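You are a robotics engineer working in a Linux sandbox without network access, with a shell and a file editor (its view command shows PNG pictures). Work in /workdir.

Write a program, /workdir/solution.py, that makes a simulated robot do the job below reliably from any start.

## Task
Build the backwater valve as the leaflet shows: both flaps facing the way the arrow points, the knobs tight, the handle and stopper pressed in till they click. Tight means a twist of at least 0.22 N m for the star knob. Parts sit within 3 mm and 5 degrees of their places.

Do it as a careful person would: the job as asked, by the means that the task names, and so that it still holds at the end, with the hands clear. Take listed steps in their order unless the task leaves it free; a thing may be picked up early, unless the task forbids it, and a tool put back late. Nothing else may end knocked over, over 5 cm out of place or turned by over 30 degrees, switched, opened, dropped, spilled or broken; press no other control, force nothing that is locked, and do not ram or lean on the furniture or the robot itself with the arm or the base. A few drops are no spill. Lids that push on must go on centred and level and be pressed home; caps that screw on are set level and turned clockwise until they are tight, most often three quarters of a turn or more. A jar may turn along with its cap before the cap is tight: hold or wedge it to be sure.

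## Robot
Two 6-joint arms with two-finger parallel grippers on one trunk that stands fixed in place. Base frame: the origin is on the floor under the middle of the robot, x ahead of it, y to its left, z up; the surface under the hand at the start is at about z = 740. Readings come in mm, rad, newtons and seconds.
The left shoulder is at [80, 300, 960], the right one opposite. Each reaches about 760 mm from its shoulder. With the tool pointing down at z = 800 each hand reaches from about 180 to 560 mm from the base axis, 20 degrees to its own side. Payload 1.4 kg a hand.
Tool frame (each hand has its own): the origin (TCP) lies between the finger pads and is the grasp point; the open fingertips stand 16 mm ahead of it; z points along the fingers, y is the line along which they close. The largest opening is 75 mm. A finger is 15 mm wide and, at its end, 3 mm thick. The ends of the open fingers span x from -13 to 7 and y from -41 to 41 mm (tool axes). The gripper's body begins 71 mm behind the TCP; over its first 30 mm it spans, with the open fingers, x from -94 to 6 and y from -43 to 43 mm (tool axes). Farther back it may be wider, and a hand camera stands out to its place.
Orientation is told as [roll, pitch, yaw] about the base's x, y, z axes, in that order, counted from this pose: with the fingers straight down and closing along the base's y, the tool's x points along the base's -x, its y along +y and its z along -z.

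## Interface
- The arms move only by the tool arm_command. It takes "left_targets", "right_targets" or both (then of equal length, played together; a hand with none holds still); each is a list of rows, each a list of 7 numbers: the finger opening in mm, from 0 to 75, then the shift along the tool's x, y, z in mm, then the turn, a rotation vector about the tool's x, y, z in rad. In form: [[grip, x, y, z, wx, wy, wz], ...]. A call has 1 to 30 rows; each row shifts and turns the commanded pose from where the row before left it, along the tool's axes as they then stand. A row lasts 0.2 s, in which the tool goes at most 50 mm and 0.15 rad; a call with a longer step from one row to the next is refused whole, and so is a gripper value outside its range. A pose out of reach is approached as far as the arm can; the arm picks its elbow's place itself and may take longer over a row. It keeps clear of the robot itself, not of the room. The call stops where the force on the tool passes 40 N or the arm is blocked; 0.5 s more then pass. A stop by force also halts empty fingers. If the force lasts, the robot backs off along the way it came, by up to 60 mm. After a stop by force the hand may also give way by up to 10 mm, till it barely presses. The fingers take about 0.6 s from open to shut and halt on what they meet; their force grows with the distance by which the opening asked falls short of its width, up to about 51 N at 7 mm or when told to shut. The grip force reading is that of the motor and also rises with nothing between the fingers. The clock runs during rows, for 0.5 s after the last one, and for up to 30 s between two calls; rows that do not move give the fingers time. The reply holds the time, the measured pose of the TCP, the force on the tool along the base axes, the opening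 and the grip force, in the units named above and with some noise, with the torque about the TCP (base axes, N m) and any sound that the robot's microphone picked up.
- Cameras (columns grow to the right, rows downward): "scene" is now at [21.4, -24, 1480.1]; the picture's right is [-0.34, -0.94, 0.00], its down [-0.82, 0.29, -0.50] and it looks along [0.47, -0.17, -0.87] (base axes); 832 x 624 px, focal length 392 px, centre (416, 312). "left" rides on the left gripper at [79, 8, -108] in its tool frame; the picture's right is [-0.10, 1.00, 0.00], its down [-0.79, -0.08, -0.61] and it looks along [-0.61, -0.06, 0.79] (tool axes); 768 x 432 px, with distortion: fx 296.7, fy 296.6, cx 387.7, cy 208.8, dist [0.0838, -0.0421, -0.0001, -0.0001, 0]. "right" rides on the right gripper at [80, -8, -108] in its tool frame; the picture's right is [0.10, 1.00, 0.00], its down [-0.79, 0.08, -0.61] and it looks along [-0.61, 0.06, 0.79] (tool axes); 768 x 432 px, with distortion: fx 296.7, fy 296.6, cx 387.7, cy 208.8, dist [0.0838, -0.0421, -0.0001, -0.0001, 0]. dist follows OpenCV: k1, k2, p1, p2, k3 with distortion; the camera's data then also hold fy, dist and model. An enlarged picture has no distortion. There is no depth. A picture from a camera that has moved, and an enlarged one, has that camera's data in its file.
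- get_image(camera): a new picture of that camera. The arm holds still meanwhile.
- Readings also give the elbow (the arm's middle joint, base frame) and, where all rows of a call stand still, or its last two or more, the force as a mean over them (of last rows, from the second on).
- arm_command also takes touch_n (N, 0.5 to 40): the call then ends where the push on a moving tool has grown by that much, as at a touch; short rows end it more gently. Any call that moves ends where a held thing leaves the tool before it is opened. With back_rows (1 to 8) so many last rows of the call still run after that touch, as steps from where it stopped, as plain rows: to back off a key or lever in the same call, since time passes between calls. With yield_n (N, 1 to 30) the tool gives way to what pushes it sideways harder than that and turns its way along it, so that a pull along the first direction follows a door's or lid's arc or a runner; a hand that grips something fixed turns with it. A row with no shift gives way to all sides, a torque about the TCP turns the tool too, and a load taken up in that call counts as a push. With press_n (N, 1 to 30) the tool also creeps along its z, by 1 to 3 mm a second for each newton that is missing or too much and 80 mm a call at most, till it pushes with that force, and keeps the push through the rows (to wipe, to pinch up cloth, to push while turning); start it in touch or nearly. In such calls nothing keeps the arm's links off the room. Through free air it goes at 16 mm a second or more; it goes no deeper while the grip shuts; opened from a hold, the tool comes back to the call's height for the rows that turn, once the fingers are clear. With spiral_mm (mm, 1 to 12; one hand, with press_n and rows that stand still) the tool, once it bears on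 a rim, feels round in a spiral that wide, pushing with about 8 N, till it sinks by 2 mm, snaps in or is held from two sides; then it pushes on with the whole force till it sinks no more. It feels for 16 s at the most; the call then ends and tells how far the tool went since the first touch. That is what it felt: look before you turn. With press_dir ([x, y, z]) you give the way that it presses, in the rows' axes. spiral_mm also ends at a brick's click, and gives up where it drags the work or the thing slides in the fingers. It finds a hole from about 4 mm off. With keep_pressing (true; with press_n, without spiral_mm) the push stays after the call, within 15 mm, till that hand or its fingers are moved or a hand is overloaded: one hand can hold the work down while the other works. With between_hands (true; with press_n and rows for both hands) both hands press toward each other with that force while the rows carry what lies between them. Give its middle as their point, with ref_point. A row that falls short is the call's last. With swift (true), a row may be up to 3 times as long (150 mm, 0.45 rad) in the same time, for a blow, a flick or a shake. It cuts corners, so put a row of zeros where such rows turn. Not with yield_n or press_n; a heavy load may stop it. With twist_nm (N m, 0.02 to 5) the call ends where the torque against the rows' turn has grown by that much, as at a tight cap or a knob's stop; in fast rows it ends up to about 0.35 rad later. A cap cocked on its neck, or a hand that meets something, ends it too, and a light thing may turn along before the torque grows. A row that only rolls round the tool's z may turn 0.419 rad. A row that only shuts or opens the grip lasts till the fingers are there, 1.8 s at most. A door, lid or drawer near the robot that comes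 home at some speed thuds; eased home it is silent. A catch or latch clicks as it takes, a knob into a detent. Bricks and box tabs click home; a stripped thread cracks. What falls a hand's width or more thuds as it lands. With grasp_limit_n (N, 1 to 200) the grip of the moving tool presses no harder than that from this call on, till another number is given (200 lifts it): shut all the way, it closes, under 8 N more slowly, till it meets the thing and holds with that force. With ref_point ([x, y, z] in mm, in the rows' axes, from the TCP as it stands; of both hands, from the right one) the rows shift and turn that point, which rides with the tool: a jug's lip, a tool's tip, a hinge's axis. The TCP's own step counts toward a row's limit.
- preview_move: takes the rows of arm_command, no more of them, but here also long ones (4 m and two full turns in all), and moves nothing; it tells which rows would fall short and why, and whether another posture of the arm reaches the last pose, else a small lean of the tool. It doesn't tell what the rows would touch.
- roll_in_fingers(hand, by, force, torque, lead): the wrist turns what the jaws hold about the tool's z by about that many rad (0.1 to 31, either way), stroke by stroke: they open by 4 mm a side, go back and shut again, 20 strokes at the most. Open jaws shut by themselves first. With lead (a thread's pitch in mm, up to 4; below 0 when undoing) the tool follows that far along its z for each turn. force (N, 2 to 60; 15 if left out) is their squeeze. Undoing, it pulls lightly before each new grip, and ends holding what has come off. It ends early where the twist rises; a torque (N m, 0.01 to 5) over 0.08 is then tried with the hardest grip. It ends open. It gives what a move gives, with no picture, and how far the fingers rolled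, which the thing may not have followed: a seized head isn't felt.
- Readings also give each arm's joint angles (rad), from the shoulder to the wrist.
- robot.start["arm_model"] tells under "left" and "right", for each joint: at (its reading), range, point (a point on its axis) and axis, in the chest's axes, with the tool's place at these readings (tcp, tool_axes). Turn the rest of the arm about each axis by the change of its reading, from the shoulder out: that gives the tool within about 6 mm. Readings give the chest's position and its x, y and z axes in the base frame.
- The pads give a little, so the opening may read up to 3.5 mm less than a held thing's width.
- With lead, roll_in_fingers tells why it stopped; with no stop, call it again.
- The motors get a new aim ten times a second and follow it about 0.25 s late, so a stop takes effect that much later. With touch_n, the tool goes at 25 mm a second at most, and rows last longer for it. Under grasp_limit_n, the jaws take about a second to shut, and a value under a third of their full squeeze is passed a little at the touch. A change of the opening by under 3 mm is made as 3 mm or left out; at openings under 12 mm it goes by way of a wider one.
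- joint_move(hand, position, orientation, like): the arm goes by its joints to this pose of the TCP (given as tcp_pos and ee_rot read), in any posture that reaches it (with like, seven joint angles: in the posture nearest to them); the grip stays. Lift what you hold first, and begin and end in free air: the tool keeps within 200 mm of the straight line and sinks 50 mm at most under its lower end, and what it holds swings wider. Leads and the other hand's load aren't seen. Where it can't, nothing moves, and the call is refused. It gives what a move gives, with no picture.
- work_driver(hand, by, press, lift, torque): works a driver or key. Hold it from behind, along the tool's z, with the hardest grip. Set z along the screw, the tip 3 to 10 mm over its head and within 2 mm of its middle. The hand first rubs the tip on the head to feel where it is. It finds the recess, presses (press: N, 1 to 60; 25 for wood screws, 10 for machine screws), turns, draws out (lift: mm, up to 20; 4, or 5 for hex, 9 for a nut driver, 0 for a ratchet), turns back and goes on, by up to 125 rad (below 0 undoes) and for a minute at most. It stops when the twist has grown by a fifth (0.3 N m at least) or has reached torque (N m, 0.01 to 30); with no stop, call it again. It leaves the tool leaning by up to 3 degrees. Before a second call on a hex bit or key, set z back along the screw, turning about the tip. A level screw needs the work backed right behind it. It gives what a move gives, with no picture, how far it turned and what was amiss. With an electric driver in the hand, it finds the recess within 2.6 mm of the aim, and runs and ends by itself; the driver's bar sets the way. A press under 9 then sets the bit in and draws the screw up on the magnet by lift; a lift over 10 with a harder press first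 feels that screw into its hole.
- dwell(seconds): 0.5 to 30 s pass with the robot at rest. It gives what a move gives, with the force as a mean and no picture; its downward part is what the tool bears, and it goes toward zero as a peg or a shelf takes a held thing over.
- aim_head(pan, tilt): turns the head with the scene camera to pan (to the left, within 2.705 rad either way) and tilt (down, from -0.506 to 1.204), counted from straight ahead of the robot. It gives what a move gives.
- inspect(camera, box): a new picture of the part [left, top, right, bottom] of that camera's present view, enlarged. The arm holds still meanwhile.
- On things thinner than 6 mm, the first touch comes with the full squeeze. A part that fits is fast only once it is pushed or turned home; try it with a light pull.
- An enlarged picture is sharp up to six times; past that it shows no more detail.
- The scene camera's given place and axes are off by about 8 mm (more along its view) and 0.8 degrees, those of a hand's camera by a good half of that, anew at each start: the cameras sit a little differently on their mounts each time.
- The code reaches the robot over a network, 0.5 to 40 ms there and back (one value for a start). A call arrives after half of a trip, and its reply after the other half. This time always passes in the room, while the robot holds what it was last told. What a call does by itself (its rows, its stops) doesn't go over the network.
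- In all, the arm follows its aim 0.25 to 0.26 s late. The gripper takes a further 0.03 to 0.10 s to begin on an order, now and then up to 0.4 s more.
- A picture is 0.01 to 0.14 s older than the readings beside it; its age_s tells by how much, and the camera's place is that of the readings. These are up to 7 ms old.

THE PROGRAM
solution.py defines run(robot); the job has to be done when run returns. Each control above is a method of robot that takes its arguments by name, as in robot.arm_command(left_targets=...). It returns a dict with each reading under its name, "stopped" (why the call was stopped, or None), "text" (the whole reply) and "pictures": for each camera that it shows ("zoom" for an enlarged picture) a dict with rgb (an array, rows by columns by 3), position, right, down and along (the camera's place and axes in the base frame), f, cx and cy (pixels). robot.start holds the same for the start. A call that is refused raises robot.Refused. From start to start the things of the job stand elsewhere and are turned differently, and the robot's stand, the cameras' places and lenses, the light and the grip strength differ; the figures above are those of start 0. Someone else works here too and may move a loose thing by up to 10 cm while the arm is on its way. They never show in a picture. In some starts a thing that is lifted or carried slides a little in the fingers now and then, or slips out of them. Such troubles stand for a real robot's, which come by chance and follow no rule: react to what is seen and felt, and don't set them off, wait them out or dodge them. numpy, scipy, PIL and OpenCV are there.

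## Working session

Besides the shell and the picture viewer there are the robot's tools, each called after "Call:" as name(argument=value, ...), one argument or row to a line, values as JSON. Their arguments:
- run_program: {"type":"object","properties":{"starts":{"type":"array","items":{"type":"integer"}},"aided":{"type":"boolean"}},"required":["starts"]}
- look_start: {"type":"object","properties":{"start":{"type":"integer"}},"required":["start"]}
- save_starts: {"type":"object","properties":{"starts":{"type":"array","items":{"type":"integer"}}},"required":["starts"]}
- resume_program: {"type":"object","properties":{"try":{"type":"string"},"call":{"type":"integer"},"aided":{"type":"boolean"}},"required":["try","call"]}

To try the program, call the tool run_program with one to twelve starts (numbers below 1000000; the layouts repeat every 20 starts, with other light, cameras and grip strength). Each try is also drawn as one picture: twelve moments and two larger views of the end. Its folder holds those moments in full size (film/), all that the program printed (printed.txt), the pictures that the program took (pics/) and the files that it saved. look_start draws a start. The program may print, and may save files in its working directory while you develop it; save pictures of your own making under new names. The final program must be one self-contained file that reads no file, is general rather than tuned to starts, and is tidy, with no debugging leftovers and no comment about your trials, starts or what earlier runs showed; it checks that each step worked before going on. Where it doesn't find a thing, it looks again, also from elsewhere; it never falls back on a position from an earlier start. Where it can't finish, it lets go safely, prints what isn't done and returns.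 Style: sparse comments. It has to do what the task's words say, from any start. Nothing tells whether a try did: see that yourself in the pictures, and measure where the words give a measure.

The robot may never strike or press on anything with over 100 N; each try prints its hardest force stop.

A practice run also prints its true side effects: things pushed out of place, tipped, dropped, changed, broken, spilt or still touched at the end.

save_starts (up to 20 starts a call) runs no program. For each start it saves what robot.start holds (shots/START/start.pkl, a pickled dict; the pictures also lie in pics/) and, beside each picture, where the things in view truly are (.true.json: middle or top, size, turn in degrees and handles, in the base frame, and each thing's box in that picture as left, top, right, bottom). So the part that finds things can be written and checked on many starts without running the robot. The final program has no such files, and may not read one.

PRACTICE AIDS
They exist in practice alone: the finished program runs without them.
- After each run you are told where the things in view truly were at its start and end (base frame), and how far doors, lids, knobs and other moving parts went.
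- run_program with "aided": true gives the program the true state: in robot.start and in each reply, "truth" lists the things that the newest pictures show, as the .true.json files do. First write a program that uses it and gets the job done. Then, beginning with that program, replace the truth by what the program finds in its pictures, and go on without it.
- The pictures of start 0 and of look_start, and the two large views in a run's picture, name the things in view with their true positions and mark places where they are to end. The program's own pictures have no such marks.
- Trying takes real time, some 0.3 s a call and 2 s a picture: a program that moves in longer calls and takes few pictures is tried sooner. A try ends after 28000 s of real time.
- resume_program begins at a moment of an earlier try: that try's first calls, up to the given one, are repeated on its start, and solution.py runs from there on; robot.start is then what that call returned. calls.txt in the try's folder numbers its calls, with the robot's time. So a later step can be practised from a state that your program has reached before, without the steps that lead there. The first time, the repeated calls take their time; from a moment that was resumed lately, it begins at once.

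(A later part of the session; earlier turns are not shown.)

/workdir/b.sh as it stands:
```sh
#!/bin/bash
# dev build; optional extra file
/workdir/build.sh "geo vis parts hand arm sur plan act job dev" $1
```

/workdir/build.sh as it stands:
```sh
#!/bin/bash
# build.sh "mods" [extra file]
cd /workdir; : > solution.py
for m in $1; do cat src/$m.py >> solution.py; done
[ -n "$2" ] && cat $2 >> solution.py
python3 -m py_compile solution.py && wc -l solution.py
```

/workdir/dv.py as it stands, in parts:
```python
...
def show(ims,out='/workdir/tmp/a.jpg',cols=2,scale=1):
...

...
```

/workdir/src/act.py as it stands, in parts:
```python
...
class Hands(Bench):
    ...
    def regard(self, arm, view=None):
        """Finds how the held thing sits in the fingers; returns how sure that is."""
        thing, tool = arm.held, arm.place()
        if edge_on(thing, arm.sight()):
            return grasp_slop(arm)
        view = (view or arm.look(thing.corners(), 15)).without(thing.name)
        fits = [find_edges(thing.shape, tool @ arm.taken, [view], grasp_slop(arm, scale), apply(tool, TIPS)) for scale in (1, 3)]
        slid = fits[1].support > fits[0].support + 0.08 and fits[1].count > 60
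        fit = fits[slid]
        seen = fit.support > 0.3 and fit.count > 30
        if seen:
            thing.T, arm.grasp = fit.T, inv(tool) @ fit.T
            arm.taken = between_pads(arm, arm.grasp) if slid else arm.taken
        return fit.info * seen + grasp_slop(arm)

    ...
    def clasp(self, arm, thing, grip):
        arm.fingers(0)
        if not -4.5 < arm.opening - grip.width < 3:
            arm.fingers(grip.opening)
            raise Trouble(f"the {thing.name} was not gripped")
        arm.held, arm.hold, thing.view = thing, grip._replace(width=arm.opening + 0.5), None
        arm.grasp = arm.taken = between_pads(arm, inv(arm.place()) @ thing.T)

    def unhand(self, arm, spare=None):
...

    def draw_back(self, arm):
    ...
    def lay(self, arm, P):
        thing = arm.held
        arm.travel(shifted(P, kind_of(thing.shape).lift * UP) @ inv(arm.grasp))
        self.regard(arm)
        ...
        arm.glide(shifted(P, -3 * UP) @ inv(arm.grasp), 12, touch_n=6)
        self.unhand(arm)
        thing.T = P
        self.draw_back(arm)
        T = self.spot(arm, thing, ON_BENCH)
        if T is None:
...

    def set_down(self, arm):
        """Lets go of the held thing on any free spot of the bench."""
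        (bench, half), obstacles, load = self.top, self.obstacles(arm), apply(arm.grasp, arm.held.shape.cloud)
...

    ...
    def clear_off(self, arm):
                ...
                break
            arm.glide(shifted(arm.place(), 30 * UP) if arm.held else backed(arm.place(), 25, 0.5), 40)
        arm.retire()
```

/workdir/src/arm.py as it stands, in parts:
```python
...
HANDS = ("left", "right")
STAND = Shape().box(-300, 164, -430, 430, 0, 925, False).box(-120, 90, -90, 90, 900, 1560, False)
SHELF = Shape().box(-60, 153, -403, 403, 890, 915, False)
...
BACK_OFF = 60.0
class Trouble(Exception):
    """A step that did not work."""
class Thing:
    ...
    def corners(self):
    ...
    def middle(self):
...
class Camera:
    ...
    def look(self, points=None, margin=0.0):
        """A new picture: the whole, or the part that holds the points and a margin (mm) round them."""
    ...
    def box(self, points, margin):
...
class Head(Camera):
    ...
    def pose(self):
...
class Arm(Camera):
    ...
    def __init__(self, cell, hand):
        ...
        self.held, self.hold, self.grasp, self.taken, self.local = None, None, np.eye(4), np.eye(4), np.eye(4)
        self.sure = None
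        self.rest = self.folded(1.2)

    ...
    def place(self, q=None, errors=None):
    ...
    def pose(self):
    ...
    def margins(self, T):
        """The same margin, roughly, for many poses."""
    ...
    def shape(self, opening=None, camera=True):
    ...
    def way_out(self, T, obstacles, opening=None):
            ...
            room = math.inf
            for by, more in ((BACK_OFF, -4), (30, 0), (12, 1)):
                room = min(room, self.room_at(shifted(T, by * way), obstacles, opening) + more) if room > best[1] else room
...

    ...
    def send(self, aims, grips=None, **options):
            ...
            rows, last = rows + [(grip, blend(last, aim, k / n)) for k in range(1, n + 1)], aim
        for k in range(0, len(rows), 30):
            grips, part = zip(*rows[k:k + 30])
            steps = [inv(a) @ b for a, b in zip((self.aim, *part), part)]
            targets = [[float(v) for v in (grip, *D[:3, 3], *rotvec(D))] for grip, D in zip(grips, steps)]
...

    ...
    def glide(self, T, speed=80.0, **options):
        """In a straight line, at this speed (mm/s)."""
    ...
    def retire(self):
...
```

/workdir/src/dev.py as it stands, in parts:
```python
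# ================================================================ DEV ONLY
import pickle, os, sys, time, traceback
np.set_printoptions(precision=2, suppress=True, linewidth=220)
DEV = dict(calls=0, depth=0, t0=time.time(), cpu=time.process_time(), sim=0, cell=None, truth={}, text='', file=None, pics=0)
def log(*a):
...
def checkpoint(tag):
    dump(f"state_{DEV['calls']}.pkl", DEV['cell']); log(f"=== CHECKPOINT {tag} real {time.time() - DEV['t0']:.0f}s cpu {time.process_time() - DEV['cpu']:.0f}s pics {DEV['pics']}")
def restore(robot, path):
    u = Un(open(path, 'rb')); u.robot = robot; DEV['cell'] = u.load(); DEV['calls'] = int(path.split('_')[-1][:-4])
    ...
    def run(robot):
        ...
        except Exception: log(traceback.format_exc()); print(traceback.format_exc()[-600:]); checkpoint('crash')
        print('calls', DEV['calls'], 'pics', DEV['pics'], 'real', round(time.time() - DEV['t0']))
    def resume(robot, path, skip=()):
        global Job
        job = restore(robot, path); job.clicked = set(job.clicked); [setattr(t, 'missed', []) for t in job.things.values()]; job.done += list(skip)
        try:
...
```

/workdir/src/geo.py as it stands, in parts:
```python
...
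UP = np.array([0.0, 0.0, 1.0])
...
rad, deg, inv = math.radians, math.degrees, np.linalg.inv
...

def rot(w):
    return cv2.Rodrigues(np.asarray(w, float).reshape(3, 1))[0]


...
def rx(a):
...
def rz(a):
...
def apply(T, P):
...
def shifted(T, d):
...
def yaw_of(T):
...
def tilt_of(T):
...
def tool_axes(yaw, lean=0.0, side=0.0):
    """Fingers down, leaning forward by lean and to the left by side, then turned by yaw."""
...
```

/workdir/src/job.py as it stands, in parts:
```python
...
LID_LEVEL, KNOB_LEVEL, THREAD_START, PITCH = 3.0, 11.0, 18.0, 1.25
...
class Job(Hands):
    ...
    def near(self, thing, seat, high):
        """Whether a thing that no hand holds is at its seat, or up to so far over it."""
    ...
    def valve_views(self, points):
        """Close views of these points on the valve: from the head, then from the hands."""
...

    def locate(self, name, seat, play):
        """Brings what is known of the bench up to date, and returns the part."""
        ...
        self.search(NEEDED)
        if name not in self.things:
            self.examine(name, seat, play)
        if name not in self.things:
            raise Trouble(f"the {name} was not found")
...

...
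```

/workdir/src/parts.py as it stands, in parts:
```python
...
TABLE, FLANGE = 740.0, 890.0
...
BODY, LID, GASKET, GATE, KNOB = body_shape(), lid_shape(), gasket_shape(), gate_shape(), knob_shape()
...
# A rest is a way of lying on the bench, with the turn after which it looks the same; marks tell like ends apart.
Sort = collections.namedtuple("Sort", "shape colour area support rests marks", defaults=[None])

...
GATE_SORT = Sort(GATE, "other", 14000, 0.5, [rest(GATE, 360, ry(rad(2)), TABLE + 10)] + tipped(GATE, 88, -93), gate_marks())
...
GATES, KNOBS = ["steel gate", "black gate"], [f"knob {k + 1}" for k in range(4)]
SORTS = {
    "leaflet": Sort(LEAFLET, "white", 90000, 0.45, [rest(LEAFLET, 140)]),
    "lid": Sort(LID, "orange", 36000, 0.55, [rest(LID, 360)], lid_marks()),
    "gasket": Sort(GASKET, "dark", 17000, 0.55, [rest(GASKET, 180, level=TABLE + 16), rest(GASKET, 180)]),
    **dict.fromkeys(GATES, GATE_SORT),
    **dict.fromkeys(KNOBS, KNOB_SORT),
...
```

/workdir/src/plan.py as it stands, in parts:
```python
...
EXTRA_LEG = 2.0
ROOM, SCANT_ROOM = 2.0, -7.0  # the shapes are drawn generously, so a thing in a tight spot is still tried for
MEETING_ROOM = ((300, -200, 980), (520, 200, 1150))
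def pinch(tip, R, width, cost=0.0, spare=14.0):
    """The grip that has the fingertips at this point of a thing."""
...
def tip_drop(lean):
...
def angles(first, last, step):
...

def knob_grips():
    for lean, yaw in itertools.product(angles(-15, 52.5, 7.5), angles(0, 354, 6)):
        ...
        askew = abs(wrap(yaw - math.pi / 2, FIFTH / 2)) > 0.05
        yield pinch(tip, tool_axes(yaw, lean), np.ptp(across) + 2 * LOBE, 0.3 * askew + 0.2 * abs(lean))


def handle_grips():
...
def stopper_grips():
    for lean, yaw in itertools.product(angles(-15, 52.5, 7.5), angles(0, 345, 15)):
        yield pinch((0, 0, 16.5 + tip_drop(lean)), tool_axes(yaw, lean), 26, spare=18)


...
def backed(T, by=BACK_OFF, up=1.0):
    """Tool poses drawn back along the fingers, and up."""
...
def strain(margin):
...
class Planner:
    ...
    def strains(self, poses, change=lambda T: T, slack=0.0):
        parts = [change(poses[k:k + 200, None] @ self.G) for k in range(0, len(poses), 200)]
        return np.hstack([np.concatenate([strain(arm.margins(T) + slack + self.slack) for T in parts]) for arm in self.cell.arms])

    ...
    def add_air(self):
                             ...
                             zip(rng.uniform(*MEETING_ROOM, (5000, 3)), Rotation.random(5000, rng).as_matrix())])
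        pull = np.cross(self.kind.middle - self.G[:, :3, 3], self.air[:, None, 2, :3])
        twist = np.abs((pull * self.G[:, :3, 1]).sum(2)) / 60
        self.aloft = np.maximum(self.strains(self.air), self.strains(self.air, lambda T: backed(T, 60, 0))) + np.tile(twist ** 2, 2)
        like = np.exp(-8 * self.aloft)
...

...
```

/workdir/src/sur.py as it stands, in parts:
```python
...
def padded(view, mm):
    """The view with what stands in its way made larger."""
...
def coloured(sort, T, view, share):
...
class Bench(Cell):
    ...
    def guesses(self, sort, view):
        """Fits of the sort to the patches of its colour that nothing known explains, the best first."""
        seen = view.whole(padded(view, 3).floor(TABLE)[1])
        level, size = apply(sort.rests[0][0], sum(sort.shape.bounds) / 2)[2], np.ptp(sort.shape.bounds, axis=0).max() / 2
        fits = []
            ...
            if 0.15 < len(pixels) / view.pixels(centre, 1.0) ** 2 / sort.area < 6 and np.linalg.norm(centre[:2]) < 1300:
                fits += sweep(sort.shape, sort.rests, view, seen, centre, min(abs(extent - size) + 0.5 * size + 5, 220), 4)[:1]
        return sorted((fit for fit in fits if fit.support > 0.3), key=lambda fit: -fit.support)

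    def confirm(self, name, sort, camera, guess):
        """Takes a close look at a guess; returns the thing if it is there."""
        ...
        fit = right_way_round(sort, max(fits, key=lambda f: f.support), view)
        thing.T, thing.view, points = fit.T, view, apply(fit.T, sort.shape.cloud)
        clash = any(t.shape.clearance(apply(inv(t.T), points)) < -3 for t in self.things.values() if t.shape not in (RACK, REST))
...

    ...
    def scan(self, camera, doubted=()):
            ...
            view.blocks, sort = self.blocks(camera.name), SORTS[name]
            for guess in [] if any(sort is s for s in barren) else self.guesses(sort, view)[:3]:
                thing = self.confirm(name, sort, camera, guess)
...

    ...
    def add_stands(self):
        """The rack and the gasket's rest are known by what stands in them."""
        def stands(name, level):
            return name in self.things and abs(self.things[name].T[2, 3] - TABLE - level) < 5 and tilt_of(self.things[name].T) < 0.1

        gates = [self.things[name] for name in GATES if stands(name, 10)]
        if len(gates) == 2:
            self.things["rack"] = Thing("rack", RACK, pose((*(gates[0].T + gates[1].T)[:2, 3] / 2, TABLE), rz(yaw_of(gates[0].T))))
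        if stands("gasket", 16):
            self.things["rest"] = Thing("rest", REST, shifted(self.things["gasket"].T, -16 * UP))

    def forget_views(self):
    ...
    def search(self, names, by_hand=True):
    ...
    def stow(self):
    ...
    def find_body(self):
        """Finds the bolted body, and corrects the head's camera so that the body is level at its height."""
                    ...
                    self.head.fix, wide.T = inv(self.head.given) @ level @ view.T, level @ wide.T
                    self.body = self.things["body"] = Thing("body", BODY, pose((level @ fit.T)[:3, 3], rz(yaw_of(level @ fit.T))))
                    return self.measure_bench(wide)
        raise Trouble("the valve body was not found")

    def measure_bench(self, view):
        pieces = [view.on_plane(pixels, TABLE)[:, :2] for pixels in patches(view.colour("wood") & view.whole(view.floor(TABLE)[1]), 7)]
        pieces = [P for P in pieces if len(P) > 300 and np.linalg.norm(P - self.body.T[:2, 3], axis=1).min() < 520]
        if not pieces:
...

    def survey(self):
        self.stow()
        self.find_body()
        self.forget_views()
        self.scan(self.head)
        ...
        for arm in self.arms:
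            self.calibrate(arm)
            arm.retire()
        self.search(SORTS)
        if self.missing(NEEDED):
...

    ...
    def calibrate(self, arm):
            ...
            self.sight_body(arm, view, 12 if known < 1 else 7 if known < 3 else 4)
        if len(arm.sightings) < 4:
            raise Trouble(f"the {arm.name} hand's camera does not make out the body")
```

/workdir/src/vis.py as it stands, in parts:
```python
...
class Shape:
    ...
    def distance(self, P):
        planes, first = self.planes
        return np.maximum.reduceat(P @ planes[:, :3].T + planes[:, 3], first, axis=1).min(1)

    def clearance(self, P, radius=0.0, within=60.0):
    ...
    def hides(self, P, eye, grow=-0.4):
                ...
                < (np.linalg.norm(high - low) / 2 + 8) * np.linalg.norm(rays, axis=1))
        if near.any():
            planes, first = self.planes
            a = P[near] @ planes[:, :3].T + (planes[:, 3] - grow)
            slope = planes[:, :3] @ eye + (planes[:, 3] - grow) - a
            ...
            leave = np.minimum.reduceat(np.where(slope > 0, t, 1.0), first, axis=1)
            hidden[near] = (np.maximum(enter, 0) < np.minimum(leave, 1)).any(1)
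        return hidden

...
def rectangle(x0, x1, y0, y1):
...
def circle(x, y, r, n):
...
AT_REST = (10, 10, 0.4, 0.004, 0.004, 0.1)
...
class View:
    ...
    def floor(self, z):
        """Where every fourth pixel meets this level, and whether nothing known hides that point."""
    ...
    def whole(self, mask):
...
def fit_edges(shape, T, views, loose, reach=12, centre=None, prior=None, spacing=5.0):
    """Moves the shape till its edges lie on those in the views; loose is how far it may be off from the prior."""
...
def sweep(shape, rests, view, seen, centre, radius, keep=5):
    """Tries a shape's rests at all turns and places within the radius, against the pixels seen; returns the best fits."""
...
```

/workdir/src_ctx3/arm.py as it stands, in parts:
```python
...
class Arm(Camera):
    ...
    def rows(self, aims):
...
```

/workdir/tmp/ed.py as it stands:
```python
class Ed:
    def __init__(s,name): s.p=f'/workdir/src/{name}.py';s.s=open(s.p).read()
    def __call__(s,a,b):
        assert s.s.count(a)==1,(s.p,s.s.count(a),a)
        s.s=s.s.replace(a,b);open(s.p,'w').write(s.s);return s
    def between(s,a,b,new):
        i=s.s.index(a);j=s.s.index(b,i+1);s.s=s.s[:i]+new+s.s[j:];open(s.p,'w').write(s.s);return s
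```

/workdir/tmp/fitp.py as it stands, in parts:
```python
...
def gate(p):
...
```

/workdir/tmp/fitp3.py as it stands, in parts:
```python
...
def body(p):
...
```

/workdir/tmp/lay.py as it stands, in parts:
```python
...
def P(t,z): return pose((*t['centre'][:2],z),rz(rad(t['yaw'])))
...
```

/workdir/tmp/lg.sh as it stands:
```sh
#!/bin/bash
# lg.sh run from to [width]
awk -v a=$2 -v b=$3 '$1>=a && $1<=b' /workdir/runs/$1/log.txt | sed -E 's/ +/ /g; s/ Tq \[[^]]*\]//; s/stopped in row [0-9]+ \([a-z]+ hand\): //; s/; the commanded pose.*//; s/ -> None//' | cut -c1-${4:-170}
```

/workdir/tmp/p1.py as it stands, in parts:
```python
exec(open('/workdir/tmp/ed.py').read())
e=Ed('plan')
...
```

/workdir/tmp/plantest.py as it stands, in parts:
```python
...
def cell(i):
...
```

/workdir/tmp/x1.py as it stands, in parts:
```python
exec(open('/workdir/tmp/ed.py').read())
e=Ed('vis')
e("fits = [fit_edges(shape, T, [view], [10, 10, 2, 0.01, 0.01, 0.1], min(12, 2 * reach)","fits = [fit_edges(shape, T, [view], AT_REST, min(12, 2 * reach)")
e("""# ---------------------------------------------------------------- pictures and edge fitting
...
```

```bash
cd /workdir && cat > tmp/t2.py <<'E'
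import re,glob,collections,numpy as np
d=collections.defaultdict(list)
for f in sorted(glob.glob('/workdir/runs/02[0-5]*/log.txt')+glob.glob('/workdir/runs/019*/log.txt')):
    last=None
    for l in open(f):
        m=re.search(r'^\s*(\d+).*~ regard (\w+) sup ([\d.]+) n (\d+)',l)
        if m:
            k=(m[1],m[2]);v=(float(m[3]),int(m[4]),f.split('/')[-2],m[1])
            if last==k: d[m[2]][-1]=max(d[m[2]][-1],v)
            else: d[m[2]].append(v)
            last=k
for k,v in d.items():
    s=np.array([x[0] for x in v]);print(k,len(v),np.percentile(s,[5,25,50,90]).round(2),[x for x in sorted(v) if x[0]<0.55][:24])
E
python3 tmp/t2.py; tmp/lg.sh 025_start6 462 520 150 | grep -vE "review|glide|settle|regard|set_by" | head -60
```

```text
GATE 138 [0.48 0.69 0.77 0.85] [(0.0, 0, '019_start0', '212'), (0.0, 0, '019_start0', '216'), (0.0, 0, '019_start1', '122'), (0.0, 0, '019_start1', '248'), (0.0, 0, '019_start2', '104'), (0.0, 0, '019_start2', '159'), (0.0, 0, '025_start15', '155')]
GASKET 39 [0.69 0.76 0.78 0.83] []
LID 46 [0.64 0.68 0.71 0.76] []
KNOB 222 [0.59 0.77 0.81 0.86] [(0.22, 131, '025_start14', '363'), (0.38, 102, '025_start14', '368'), (0.39, 40, '025_start14', '408'), (0.43, 104, '025_start14', '379'), (0.48, 68, '025_start14', '399'), (0.48, 68, '025_start14', '415'), (0.49, 75, '025_start14', '385'), (0.5, 32, '025_start14', '402'), (0.53, 43, '025_start14', '433')]
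HANDLE 48 [0.   0.66 0.69 0.74] [(0.0, 0, '024_start2', '433'), (0.0, 0, '024_start2', '436'), (0.0, 0, '024_start2', '439'), (0.0, 0, '024_start2', '446'), (0.0, 0, '025_start4', '759')]
STOPPER 43 [0.46 0.7  0.75 0.81] [(0.0, 0, '019_start15', '897'), (0.0, 0, '019_start15', '900'), (0.43, 179, '019_start15', '892')]
 462 1059s guesses KNOB . -> (fit0.90/28) 
 462 1059s confirm knob 2 KNOB scene fit0.90/28
 463 1059s ~ way KNOB sup 0.79 n 169 share [1. 1.] <-183.3,-152.0,-150.0 y1 t0>
 463 1059s `confirm -> knob 2 
 463 1059s search (lid gasket steel gate black gate knob 1 knob 2 knob 3 knob 4)
 463 1059s `locate -> knob 2 
 463 1059s put knob 2 ((0.00 (<97.0,77.0,40.0 y-0 t0> <97.0,77.0,24.0 y-0 t0> <97.0,77.0,18.0 y-0 t0> <97.0,77.0,11.0 y-0 t0> <97.0,77.0,11.0 y-36 t0>
 463 1059s PLAN knob 2 0.2 cpu 0.0: (take right w37([1,1,12] 52)) put <97.0,77.0,18.0 y48 t0>
 463 1059s take knob 2 right w37([1,1,12] 52)
 463 1059s grab knob 2 right w37([1,1,12] 52)
 464 1062s R fingers 50.60 | at [ 400.1 -414.8 190.4] lag [0.3 0.5 0. ] open 50.1 F [ 1. -0. 0.] 
 466 1076s R travel <-181.0,-188.7,-75.2 y-89 t128> | at [-179.1 -185.2 -74.7] lag [ 3.5 -1.9 0.5] open 50.1 F [-0. -0. 0.] 
 467 1076s ~ spot KNOB sup 0.80 n 153 moved [-2.8 2.6 1.7 0.1 -0.1 -0.5]
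 467 1076s spot right knob 2 (8 8 2.50 0.01 0.01 0.10) -> <-185.9,-154.8,-148.2 y1 t0> 
 470 1080s ~ spot KNOB sup 0.80 n 153 moved [ 1. -1.4 0.2 0.1 -0.5 1.1]
 470 1080s spot right knob 2 (8 8 2.50 0.01 0.01 0.10) -> <-184.6,-153.8,-148.0 y2 t0> 
 472 1084s R fingers 0 | at [-183.6 -163.7 -126.7] lag [ 0.2 0.7 -0. ] open 36.1 F [ 1. 1. -1.] 
 472 1084s clasp right knob 2 w37([1,1,12] 52) | at [-183.6 -163.7 -126.7] lag [ 0.2 0.7 -0. ] open 36.1 F [ 1. 1. -1.] 
 472 1084s `grab -> True cpu 1.6
 474 1086s PLAN knob 2 0.2 cpu 0.0: put <97.0,77.0,18.0 y36 t0>
 476 1100s R travel <105.7,69.5,61.7 y-49 t128> | at [104.1 70.4 63.1] lag [0.8 1.6 1.5] open 36.1 F [ 0. 0. -1.] 
 476 1100s post_watcher right (<97.0,77.0,40.0 y36 t0> <97.0,77.0,24.0 y36 t0> <97.0,77.0,18.0 y36 t0> <97.0,77.0,11.0 y36 t0> <97.0,77.0,11.0 y-0 t0>
 478 1109s L travel [-0.38 0.86 0.84 0.86 0.66 -1.43] 40 | at [-102.4 -36.7 113.7] lag [-0.7 0.5 0.6] open 64.4 F [1. 0. 1.] 
 478 1109s `post_watcher -> left cpu 1.7
 478 1109s gauge right [[ 0. 0. 0.]
 480 1109s ~ gauge KNOB sup 0.69 n 55 moved [ 1.4 0.5 -1.1 0.5 0.2 -4.2]
 480 1109s `gauge <96.4,76.9,41.5 y43 t1> lead [[96.4, 76.9, 41.5], [96.4, 77.1, 53.5]] true [649.0, -235.0, 944.0] y23.0 t1 
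 480 1109s line_up right <97.0,77.0,24.0 y36 t0> [[ 0. 0. 0.]
 482 1114s gauge right [[ 0. 0. 0.]
 484 1114s ~ gauge KNOB sup 0.75 n 39 moved [ 0.9 -0. 0.2 0.3 -0.1 -5.1]
 484 1114s `gauge <97.9,76.5,23.4 y35 t1> lead [[97.9, 76.5, 23.4], [97.8, 76.5, 35.4]] true [649.0, -237.0, 926.0] y16.0 t0 
 487 1119s gauge right [[ 0. 0. 0.]
 489 1119s ~ gauge KNOB sup 0.77 n 42 moved [ 1.1 0.2 0.2 0.3 -0.1 -4.1]
 489 1119s `gauge <96.9,77.2,25.9 y36 t0> lead [[96.9, 77.2, 25.9], [96.9, 77.1, 37.9]] true [650.0, -236.0, 929.0] y16.0 t0 
 492 1123s lower right <97.0,77.0,18.0 y36 t0> 6
 494 1126s `lower -> True 
 494 1126s gauge right [[ 0. 0. 0.]
 496 1126s ~ gauge KNOB sup 0.70 n 43 moved [ 1.4 0.7 -0.6 0.1 0.4 -2.5]
 496 1126s `gauge <96.0,76.4,19.4 y37 t0> lead [[96.0, 76.4, 19.4], [96.0, 76.4, 31.4]] true [649.0, -236.0, 922.0] y17.0 t4 
 496 1126s `put -> (right (<97.0,77.0,40.0 y36 t0> <97.0,77.0,24.0 y36 t0> <97.0,77.0,18.0 y36 t0> <97.0,77.0,11.0 y36 t0> <97.0,77.0,11.0 y-0 t0> <97
 496 1126s work_in right <97.0,77.0,18.0 y36 t0> 2.50
 497 1133s send {} | at [101.8 69.6 40.2] lag [4.9 2. 8. ] open 36.1 F [-1. -1. 4.]
 497 1133s screw right (97.00 77.00) 1.26
 497 1133s start_thread right <102.7,70.3,39.4 y-56 t127> [ 640.26 -236.66 908. ]
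 498 1135s send {'twist_nm': 0.25} | at [99. 68. 39.4] lag [5.9 1.4 9.8] open 36.1 F [-3. -0. 8.]
 499 1136s TROUBLE in start_thread : the knob 2 has not caught the thread
 499 1136s TROUBLE in screw : the knob 2 has not caught the thread
 499 1136s recover
 499 1136s clear_off left
 501 1144s L travel [ 1.2 -0.3 1.7 1.2 0. 0. ] | at [-675.6 -418.1 192.3] lag [ 1.4 0.5 -0.8] open 64.4 F [ 0. 0. -0.] 
 501 1144s clear_off right
 504 1155s R travel [-1.2 -0.3 1.7 1.2 0. 0. ] | at [ 400. -414.5 190.4] lag [ 0. -0.5 -1.9] open 36.1 F [0. 0. 0.] 
 504 1155s clear_off left
 504 1155s clear_off right
 504 1155s locate knob 2 <97.0,77.0,15.0 y-0 t0> (1.50 0.30)
 504 1155s scan scene (leaflet knob 3 knob 4 handle stopper block)
 505 1155s search (lid gasket steel gate black gate knob 1 knob 2 knob 3 knob 4)
 505 1155s `locate -> knob 2 
 505 1155s put knob 2 ((0.00 (<97.0,77.0,40.0 y-0 t0> <97.0,77.0,24.0 y-0 t0> <97.0,77.0,18.0 y-0 t0> <97.0,77.0,11.0 y-0 t0> <97.0,77.0,11.0 y-36 t0>
 505 1155s PLAN knob 2 0.2 cpu 0.0: put <97.0,77.0,18.0 y48 t0>
```

```bash
cd /workdir && cp -r src src_ctx8 && cat > tmp/f1.py <<'E'
exec(open('/workdir/tmp/ed.py').read())
e=Ed('geo')
e('''        planes, first = self.planes
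        return np.maximum.reduceat(P @ planes[:, :3].T + planes[:, 3], first, axis=1).min(1)
''','''        planes, first = self.planes
        return np.maximum.reduceat(P @ planes[:, :3].T + planes[:, 3], first, axis=1).min(1)
''')
e('''        if near.any():
            planes, first = self.planes
            a = P[near] @''','''        planes, first = self.planes
        for some in batches(np.flatnonzero(near), 1000):
            a = P[some] @''')
e("            hidden[near] = (np","            hidden[some] = (np")
e('''def rot(w):''','''def batches(items, size):
    return [items[k:k + size] for k in range(0, len(items), size)]


def rot(w):''')
e=Ed('arm')
e('''        for k in range(0, len(rows), 30):
            grips, part = zip(*rows[k:k + 30])
''','''        for batch in batches(rows, 30):
            grips, part = zip(*batch)
''')
e("box(-300, 164,","box(-300, 158,")
e("((BACK_OFF, -4), (30, 0), (12, 1))","((BACK_OFF, -4), (30, 0), (12, 1), (21, 0), (5, 2), (42, 0))")
e("        self.sure = None\n        self.rest","        self.sure, self.askew = None, False\n        self.rest")
e=Ed('plan')
e("ROOM, SCANT_ROOM = 2.0, -7.0","ROOM, SCANT_ROOM = 2.0, -1.2")
e("parts = [change(poses[k:k + 200, None] @ self.G) for k in range(0, len(poses), 200)]\n        return np.hstack([np.concatenate([strain(arm.margins(T) + slack + self.slack) for T in parts]) for arm in self.cell.arms])",
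  "parts = (change(some[:, None] @ self.G) for some in batches(poses, 100))\n        return np.block([[strain(arm.margins(T) + slack + self.slack) for arm in self.cell.arms] for T in parts])")
e('''        pull = np.cross(self.kind.middle - self.G[:, :3, 3], self.air[:, None, 2, :3])
        twist = np.abs((pull * self.G[:, :3, 1]).sum(2)) / 60
''','''        twist = self.air[:, 2, :3] @ np.cross(self.G[:, :3, 1], self.kind.middle - self.G[:, :3, 3]).T / 60
''')
e('''0.3 * askew + 0.2 * abs(lean))
''','''0.3 * askew + 0.2 * abs(lean))
    yield from grips_from_below(9.0, 18)
''')
e('''        yield pinch((0, 0, 16.5 + tip_drop(lean)), tool_axes(yaw, lean), 26, spare=18)
''','''        yield pinch((0, 0, 18 + tip_drop(lean)), tool_axes(yaw, lean), 26, spare=18)
    yield from grips_from_below(8.0, 24)
''')
e('''def knob_grips():''','''def grips_from_below(depth, width):
    """For a round part that has landed on its head."""
    for lean, yaw in itertools.product(angles(0, 45, 15), angles(0, 330, 30)):
        yield pinch((0, 0, depth - tip_drop(lean)), rx(math.pi) @ tool_axes(yaw, lean), width, 1.5)


def knob_grips():''')
e=Ed('parts')
e('"shape colour area support rests marks", defaults=[None])','"shape colour area support rests marks level", defaults=[None, TABLE])')
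e=Ed('sur')
e("seen = view.whole(padded(view, 3).floor(TABLE)[1])\n        level,","seen = view.whole(padded(view, 3).floor(sort.level)[1])\n        level,")
e('''                fits += sweep(sort.shape, sort.rests, view, seen, centre, min(abs(extent - size) + 0.5 * size + 5, 220), 4)[:1]
''','''                radius = min(abs(extent - size) + 0.5 * size + 5, 220)
                fits += sweep(sort.shape, sort.rests, view, seen, centre, radius, 4)[:1 + (sort is GATE_SORT)]
''')
e('''    def confirm(self''','''    def racked(self):
        return [self.things[name] for name in GATES if self.stands(name, 10)]

    def stands(self, name, level):
        return name in self.things and abs(self.things[name].T[2, 3] - TABLE - level) < 5 and tilt_of(self.things[name].T) < 0.1

    def beside(self, sort, view):
        """Steel mirrors the bench and may show no colour of its own, so the rack's other slot is always worth a look."""
        places = [gate.T @ pose((x, 0, 0)) for gate in self.racked() for x in (-70, 70) if sort is GATE_SORT]
        fits = [fit_edges(GATE, T, [view], AT_REST, 5, spacing=3) for T in places]
        return sorted((fit for fit in fits if fit.count > 30), key=lambda fit: -fit.support)

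    def confirm(self''')
e("thing.T, thing.view, points = fit.T, view, apply(fit.T, sort.shape.cloud)","thing.T, thing.view, points = fit.T, view if sort is GATE_SORT else None, apply(fit.T, sort.shape.cloud)")
e("else self.guesses(sort, view)[:3]:","else self.beside(sort, view) + self.guesses(sort, view)[:3]:")
e('''        def stands(name, level):
            return name in self.things and abs(self.things[name].T[2, 3] - TABLE - level) < 5 and tilt_of(self.things[name].T) < 0.1

        gates = [self.things[name] for name in GATES if stands(name, 10)]
''','''        gates = self.racked()
''')
e('        if stands("gasket", 16):','        if self.stands("gasket", 16):')
e('''                    self.body = self.things["body"] = Thing("body", BODY, pose((level @ fit.T)[:3, 3], rz(yaw_of(level @ fit.T))))
                    return self.measure_bench(wide)
''','''                    body = Thing("body", BODY, pose((level @ fit.T)[:3, 3], rz(yaw_of(level @ fit.T))))
                    self.measure_bench(wide, body)
                    self.body = self.things["body"] = body
                    return
''')
e("def measure_bench(self, view):","def measure_bench(self, view, body):")
e("np.linalg.norm(P - self.body.T[:2, 3], axis=1)","np.linalg.norm(P - body.T[:2, 3], axis=1)")
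e('''        self.stow()
        self.find_body()
        self.forget_views()''','''        if self.body is None:
            self.stow()
            self.find_body()
        self.forget_views()''')
e('''            self.calibrate(arm)
            arm.retire()
        self.search(SORTS)''','''            if len(arm.sightings) < 4:
                self.calibrate(arm)
            arm.retire()
        self.search(SORTS)''')
e=Ed('act')
e('''        slid = fits[1].support > fits[0].support + 0.08 and fits[1].count > 60
        fit = fits[slid]
        seen = fit.support > 0.3 and fit.count > 30
''','''        slid = fits[1].support > max(fits[0].support + 0.08, 0.5) and fits[1].count > 60
        fit = fits[slid]
        seen, arm.askew = fit.support > 0.4 and fit.count > 30, fit.support < 0.4 and fit.count > 60
        if arm.askew:
            raise Trouble(f"the {thing.name} does not sit right in the fingers")
''')
e('''        arm.held, arm.hold, thing.view = thing, grip._replace(width=arm.opening + 0.5), None
''','''        arm.held, arm.hold, arm.askew, thing.view = thing, grip._replace(width=arm.opening + 0.5), False, None
''')
e('''            arm.glide(shifted(arm.place(), 30 * UP) if arm.held else backed(arm.place(), 25, 0.5), 40)
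        arm.retire()''','''            arm.glide(shifted(arm.place(), 30 * UP) if arm.held else backed(arm.place(), 25, 0.5), 40)
        if arm.held and arm.askew:
            self.set_down(arm)
        arm.retire()''')
e('''                self.unhand(arm)
                return self.draw_back(arm)
''','''                name = arm.held.name
                self.unhand(arm, 25)
                self.draw_back(arm)
                del self.things[name]
                return
''')
e('"""Lets go of the held thing on any free spot of the bench."""','"""Lets go of the held thing on any free spot of the bench, where it has to be found anew."""')
e=Ed('job')
e('''        if name not in self.things:
            raise Trouble(f"the {name} was not found")
''','''        if name not in self.things and "lid" in self.done:
            self.look_on_lid(name)
        if name not in self.things:
            raise Trouble(f"the {name} was not found")
''')
e('''    def locate(self''','''    def look_on_lid(self, name):
        rise, sort = FLANGE + KNOB_LEVEL - TABLE, SORTS[name]
        sort = sort._replace(level=TABLE + rise + 5, rests=[(shifted(T, rise * UP), period) for T, period in sort.rests])
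        for view in self.valve_views(self.things["lid"].corners()):
            for fit in self.guesses(sort, view):
                over_lid = (np.abs(apply(inv(self.body.T), fit.centre)[:2]) < (112, 92)).all()
                if over_lid and fit.support > sort.support and coloured(sort, fit.T, view, 0.5):
                    self.things[name] = Thing(name, sort.shape, fit.T)
                    return

    def locate(self''')
e=Ed('dev')
e("pics {DEV['pics']}\")\ndef restore","pics {DEV['pics']} rss {resource.getrusage(resource.RUSAGE_SELF).ru_maxrss // 1024} MB\")\ndef restore")
e("import pickle, os, sys, time, traceback","import pickle, os, sys, time, traceback, resource")
e("'real', round(time.time() - DEV['t0']))","'real', round(time.time() - DEV['t0']), 'rss', resource.getrusage(resource.RUSAGE_SELF).ru_maxrss // 1024)")
e("[setattr(t, 'missed', []) for t in job.things.values()];","[setattr(t, 'missed', []) for t in job.things.values()]; [setattr(a, 'askew', False) for a in job.arms];")
E
python3 tmp/f1.py && ./b.sh && (/usr/bin/time -v python3 tmp/plantest.py 0,14,4 2>&1 | grep -vE "^\s+(Command|User|System|Percent|Average|Major|Minor|Vol|Invol|Swaps|File|Socket|Signals|Page|Exit)" | cut -c1-200)
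```

```text
Traceback (most recent call last):
  File "/workdir/tmp/f1.py", line 3, in <module>
    e('''        planes, first = self.planes
    ~^^^^^^^^^^^^^^^^^^^^^^^^^^^^^^^^^^^^^^^
  File "<string>", line 4, in __call__
AssertionError: ('/workdir/src/geo.py', 0, '        planes, first = self.planes\n        return np.maximum.reduceat(P @ planes[:, :3].T + planes[:, 3], first, axis=1).min(1)\n')
```

```bash
cd /workdir && grep -n -A3 "def distance" src/geo.py | cat -A | cut -c1-160; diff -rq src src_ctx8
```

```text
(no output)
```

```bash
cd /workdir && wc src/geo.py src_ctx8/geo.py src/vis.py; grep -n "def distance" src/*.py
```

```text
  179   861  6119 src/geo.py
  179   861  6119 src_ctx8/geo.py
  420  2693 20669 src/vis.py
  778  4415 32907 total
src/vis.py:76:    def distance(self, P):
```

```bash
cd /workdir && python3 - <<'E'
s=open('tmp/f1.py').read()
i=s.index("e=Ed('geo')");j=s.index("e('''        if near.any():")
s=s[:i]+"e=Ed('vis')\n"+s[j:]
s=s.replace("e('''def rot(w):'''","e=Ed('geo')\ne('''def rot(w):'''")
open('tmp/f1.py','w').write(s)
E
python3 tmp/f1.py && ./b.sh && cat >> tmp/plantest.py <<'E'
  import resource;print('rss',resource.getrusage(resource.RUSAGE_SELF).ru_maxrss//1024)
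E
sed -i 's/HID={4:/HID={18:(-20,155),8:(21,173),4:/' tmp/plantest.py; python3 tmp/plantest.py 0,14,18 2>&1 | cut -c1-200
```

```text
2582 solution.py
-- 0
  steel gate 5.4 2.5s Lw44([-3,0,123] 30) PASS t70 Rw6([0,-41,97] 60) put-90
  black gate 5.4 1.8s Lw44([-7,0,125] 90) PASS t101 Rw6([0,-41,97] 38) put-100
  gasket     0.2 1.1s Rw28([96,0,-2] 15) put8
  lid        0.0 0.1s Rw14([-3,9,18] 38) put3
  knob 1     0.6 1.7s Rw38([-1,0,12] 52) put11 s72
  knob 2     0.1 0.4s Rw37([0,-2,11] 30) put11 s72
  knob 3     0.1 0.7s Rw37([-1,-1,12] 38) put11 s72
  knob 4     0.1 0.7s Rw37([2,1,11] 30) put11 s72
  handle     0.7 0.4s Rw56([0,-2,46] 68) put-9
  stopper    0.0 0.1s Rw26([0,0,22] 15) put10
-- 14
  steel gate 6.4 1.7s Lw44([-3,0,123] 30) PASS t53 Rw6([0,41,97] 90) PASS t80 Lw14([0,5,116] 30) put-132
  black gate 6.4 2.0s Lw44([-5,0,125] 45) PASS t57 Rw6([0,41,97] 90) PASS t80 Lw14([0,5,116] 30) put-132
  gasket     0.2 0.9s Lw28([96,0,-1] 23) put8
  lid        0.0 0.0s Lw14([-3,9,18] 38) put3
  knob 1     0.7 1.1s Lw38([1,1,12] 38) put11 s72
  knob 2     0.1 0.6s Lw37([-2,0,12] 38) put11 s72
  knob 3     0.0 0.3s Lw37([1,-4,8] 0) put11 s72
  knob 4     0.0 0.2s Lw37([-3,3,8] 0) put11 s72
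  handle     0.9 0.2s Rw56([0,-3,47] 75) put-9
  stopper    0.0 0.1s Lw26([0,0,22] 15) put10
-- 18
  steel gate 5.5 1.7s Lw44([-7,0,125] 90) PASS t101 Rw6([0,-41,97] 38) put-100
  black gate 5.4 1.5s Lw44([-7,0,125] 90) PASS t101 Rw6([0,-41,97] 38) put-100
  gasket     0.2 0.1s Rw28([96,0,1] 45) put8
  lid        5.0 0.4s Rw36([-64,0,15] 30) lay[ 597. -551.] Rw14([-3,10,18] 45) put3
  knob 1     FAIL 7.3s pick 0 put 118
  knob 2     0.2 0.2s Rw37([0,2,12] 52) put11 s72
  knob 3     0.2 0.6s Rw37([-1,-1,12] 45) put11 s72
  knob 4     0.1 0.2s Rw37([-2,-2,10] 15) put11 s72
  handle     3.6 6.2s Rw56([0,0,48] 120) lay[ 473. -412.] Rw56([0,-3,47] 75) put-9
  stopper    0.0 0.0s Rw26([0,0,24] 45) put10
rss 349
```

```bash
cd /workdir && cat tmp/lay.py | head -30; cat > tmp/map.py <<'E'
def topdown(c,extra=(),s=0.55):
    im=np.full((int(1000*s),int(1500*s),3),255,np.uint8)
    def px(P): P=np.atleast_2d(P);return np.c_[(750-P[:,1])*s,(1000-P[:,0])*s].round().astype(np.int32)
    T,h=c.top;cv2.polylines(im,[px(apply(T,np.c_[rectangle(-h[0],h[0],-h[1],h[1]),np.zeros(4)]))],True,(200,200,200))
    for n,t in list(c.things.items()):
        for p in t.shape.corners: cv2.polylines(im,[cv2.convexHull(px(apply(t.T,p)))],True,(0,0,0))
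        cv2.putText(im,n[:1]+n[-1:] if 'knob' in n else n[:4],tuple(map(int,px(t.middle())[0])),0,.4,(255,0,0))
    for sh,T,col in extra:
        for p in sh.corners: cv2.polylines(im,[cv2.convexHull(px(apply(T,p)))],True,col)
    for a in c.arms:
        for r in (5,620,680): cv2.circle(im,tuple(map(int,px(a.kin.base)[0])),int(r*s),(0,160,0))
    return im
E
cat > tmp/t3.py <<'E'
exec(open('/workdir/tmp/plantest.py').read().split("if __name__")[0]);exec(open('/workdir/tmp/map.py').read())
ims=[]
import glob
for r in ('025_start8','025_start18'):
    f=sorted(glob.glob(f'/workdir/runs/{r}/state_*'),key=lambda f:int(f.split('_')[-1][:-4]));print(f)
exec(open('/workdir/src/dev.py').read());DEV['file']=open('/dev/null','w')
class R0: start=None; Refused=Exception
for r in ('025_start8','025_start18','025_start14','025_start15'):
    f=sorted(glob.glob(f'/workdir/runs/{r}/state_*'),key=lambda f:int(f.split('_')[-1][:-4]))[0]
    c=restore(R0,f);ims.append(topdown(c));print(r,{n:apply(inv(c.body.T),t.T[:3,3]).round().tolist()[:2] for n,t in c.things.items()})
show(ims)
E
python3 tmp/t3.py
```

```text
import sys,json,pickle,os; sys.path.insert(0,'/workdir/src')
from geo import *
np.set_printoptions(precision=1,suppress=True,linewidth=170)
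LAY={}
for i in range(20):
    if not os.path.exists(f'/workdir/shots/{i}'): continue
    seen={}
    for c in ['scene','left','right']:
        for t in json.load(open(f'/workdir/shots/{i}/pics/000_{c}.true.json'))['things']:
            seen[(t['name'],tuple(t['centre']))]=t
    L={}
    for t in seen.values(): L.setdefault(t['name'],[]).append(t)
    b=L['lever block'][0];y=rad(b['yaw'])
    p=vec(*b['centre'][:2],890)+rz(y+math.pi/2)@vec(155,250,0)
    L['body']=pose(p,rz(y));LAY[i]=L
st=pickle.load(open('/workdir/shots/0/start.pkl','rb'))
K={h:Kinematics(st,h) for h in ('left','right')}
def P(t,z): return pose((*t['centre'][:2],z),rz(rad(t['yaw'])))
def mg(h,Ts): return min(K[h].solve(T)[1] for T in Ts)
['/workdir/runs/025_start8/state_63.pkl']
['/workdir/runs/025_start18/state_64.pkl', '/workdir/runs/025_start18/state_124.pkl', '/workdir/runs/025_start18/state_184.pkl', '/workdir/runs/025_start18/state_244.pkl', '/workdir/runs/025_start18/state_313.pkl']Traceback (most recent call last):
  File "/workdir/tmp/t3.py", line 10, in <module>
    c=restore(R0,f);ims.append(topdown(c));print(r,{n:apply(inv(c.body.T),t.T[:3,3]).round().tolist()[:2] for n,t in c.things.items()})
  File "<string>", line 47, in restore
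EOFError: Ran out of input
```

View /workdir/tmp/a.jpg

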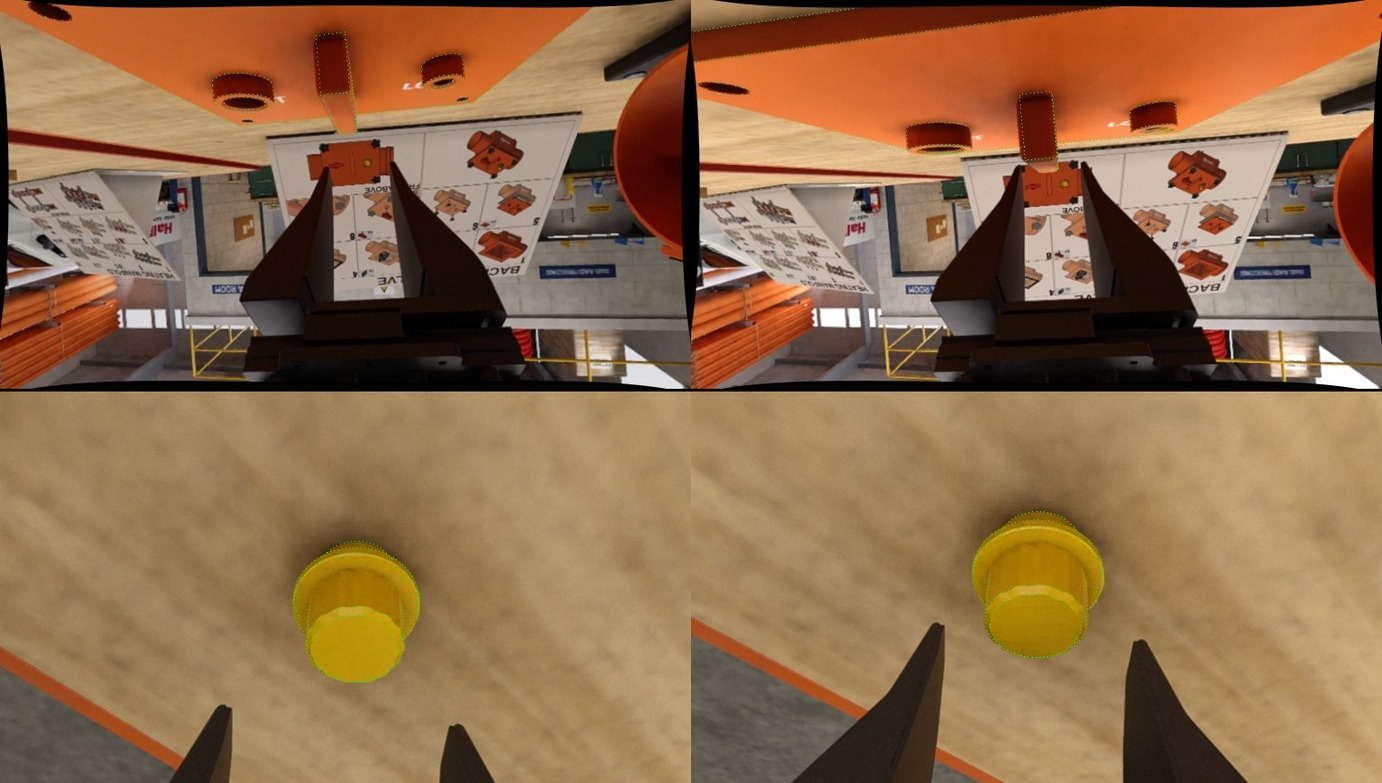

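```bash
cd /workdir && ls -la runs/025_start8/state* runs/025_start18/state_64.pkl; du -sh runs; cat > tmp/t3.py <<'E'
exec(open('/workdir/tmp/plantest.py').read().split("if __name__")[0]);exec(open('/workdir/tmp/map.py').read())
ims=[]
import glob
exec(open('/workdir/src/dev.py').read());DEV['file']=open('/dev/null','w')
class R0: start=None; Refused=Exception
for r in (8,'025_start18/state_184.pkl','025_start14/state_*','025_start15/state_*'):
    c=cell(r) if r==8 else restore(R0,sorted(glob.glob(f'/workdir/runs/{r}'),key=lambda f:int(f.split('_')[-1][:-4]))[2*('*' in r)])
    ims.append(topdown(c));print(r,{n:apply(inv(c.body.T),t.T[:3,3]).round().tolist()[:2] for n,t in c.things.items()})
show(ims)
E
python3 tmp/t3.py; grep -E "thing (leaflet|knob)|  body" runs/025_start8/log.txt | cut -c1-120
```

```text
-rw-r--r-- 1 agent agent 257077331 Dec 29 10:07 runs/025_start18/state_64.pkl
-rw-r--r-- 1 agent agent 201237908 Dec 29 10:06 runs/025_start8/state_63.pkl
21G	runs
8 {'body': [0.0, 0.0], 'steel gate': [-266.0, 77.0], 'black gate': [-271.0, 147.0], 'lid': [328.0, 7.0], 'gasket': [-274.0, -159.0], 'block': [250.0, -155.0], 'stopper': [140.0, -115.0], 'rest': [-274.0, -159.0], 'rack': [-269.0, 112.0], 'leaflet': [300.0, 300.0], 'knob 1': [21.0, 173.0], 'knob 2': [-225.0, -20.0], 'knob 3': [341.0, -189.0], 'knob 4': [-38.0, -191.0], 'handle': [95.0, -228.0]}
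025_start18/state_184.pkl {'body': [0.0, -0.0], 'leaflet': [360.0, 286.0], 'lid': [400.0, -9.0], 'gasket': [-325.0, -89.0], 'knob 1': [-20.0, 154.0], 'knob 2': [215.0, -49.0], 'knob 3': [101.0, -121.0], 'handle': [-10.0, -225.0], 'stopper': [421.0, -170.0], 'block': [251.0, -155.0], 'rack': [-310.0, 145.0], 'rest': [-325.0, -89.0], 'knob 4': [347.0, -198.0], 'steel gate': [-45.0, 0.0], 'black gate': [25.0, 0.0]}
025_start14/state_* {'body': [0.0, 0.0], 'lid': [353.0, 14.0], 'gasket': [-337.0, -129.0], 'knob 1': [-6.0, 184.0], 'knob 2': [100.0, -139.0], 'knob 3': [177.0, -180.0], 'handle': [428.0, -159.0], 'stopper': [309.0, -240.0], 'block': [250.0, -155.0], 'rack': [-341.0, 70.0], 'rest': [-337.0, -129.0], 'knob 4': [-114.0, -202.0], 'steel gate': [-45.0, 0.0], 'black gate': [26.0, -0.0]}
025_start15/state_* {'body': [-0.0, 0.0], 'leaflet': [288.0, 311.0], 'gasket': [-280.0, -94.0], 'knob 1': [-63.0, 146.0], 'knob 2': [-24.0, -144.0], 'knob 3': [54.0, -189.0], 'rack': [-299.0, 141.0], 'rest': [-280.0, -94.0], 'lid': [364.0, 22.0], 'stopper': [411.0, -159.0], 'block': [250.0, -155.0], 'knob 4': [-17.0, -218.0], 'handle': [160.0, 96.0], 'steel gate': [-44.0, -1.0], 'black gate': [26.0, -1.0]}
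  63   126s   thing leaflet <335.9,312.8,-149.3 y-14 t0> [ 894.  -354.2  873.2] yaw -102.9 
  63   126s   thing knob 1 <-226.5,-20.5,-150.0 y25 t0> [549.1 199.4 752.4] yaw -63.6 
  63   126s   thing knob 2 <341.7,-190.0,-150.0 y-69 t0> [ 389.3 -371.4  752.5] yaw -158.2 
  63   126s   thing knob 3 <-36.9,-191.9,-150.0 y5 t0> [381.2   6.2 752.5] yaw -84.3 
  63   126s   thing knob 4 <21.0,173.3,-150.1 y53 t0> [748.4 -43.7 752.3] yaw -36.2 
  63   126s   body [573.6 -25.4 890. ] -88.85
```

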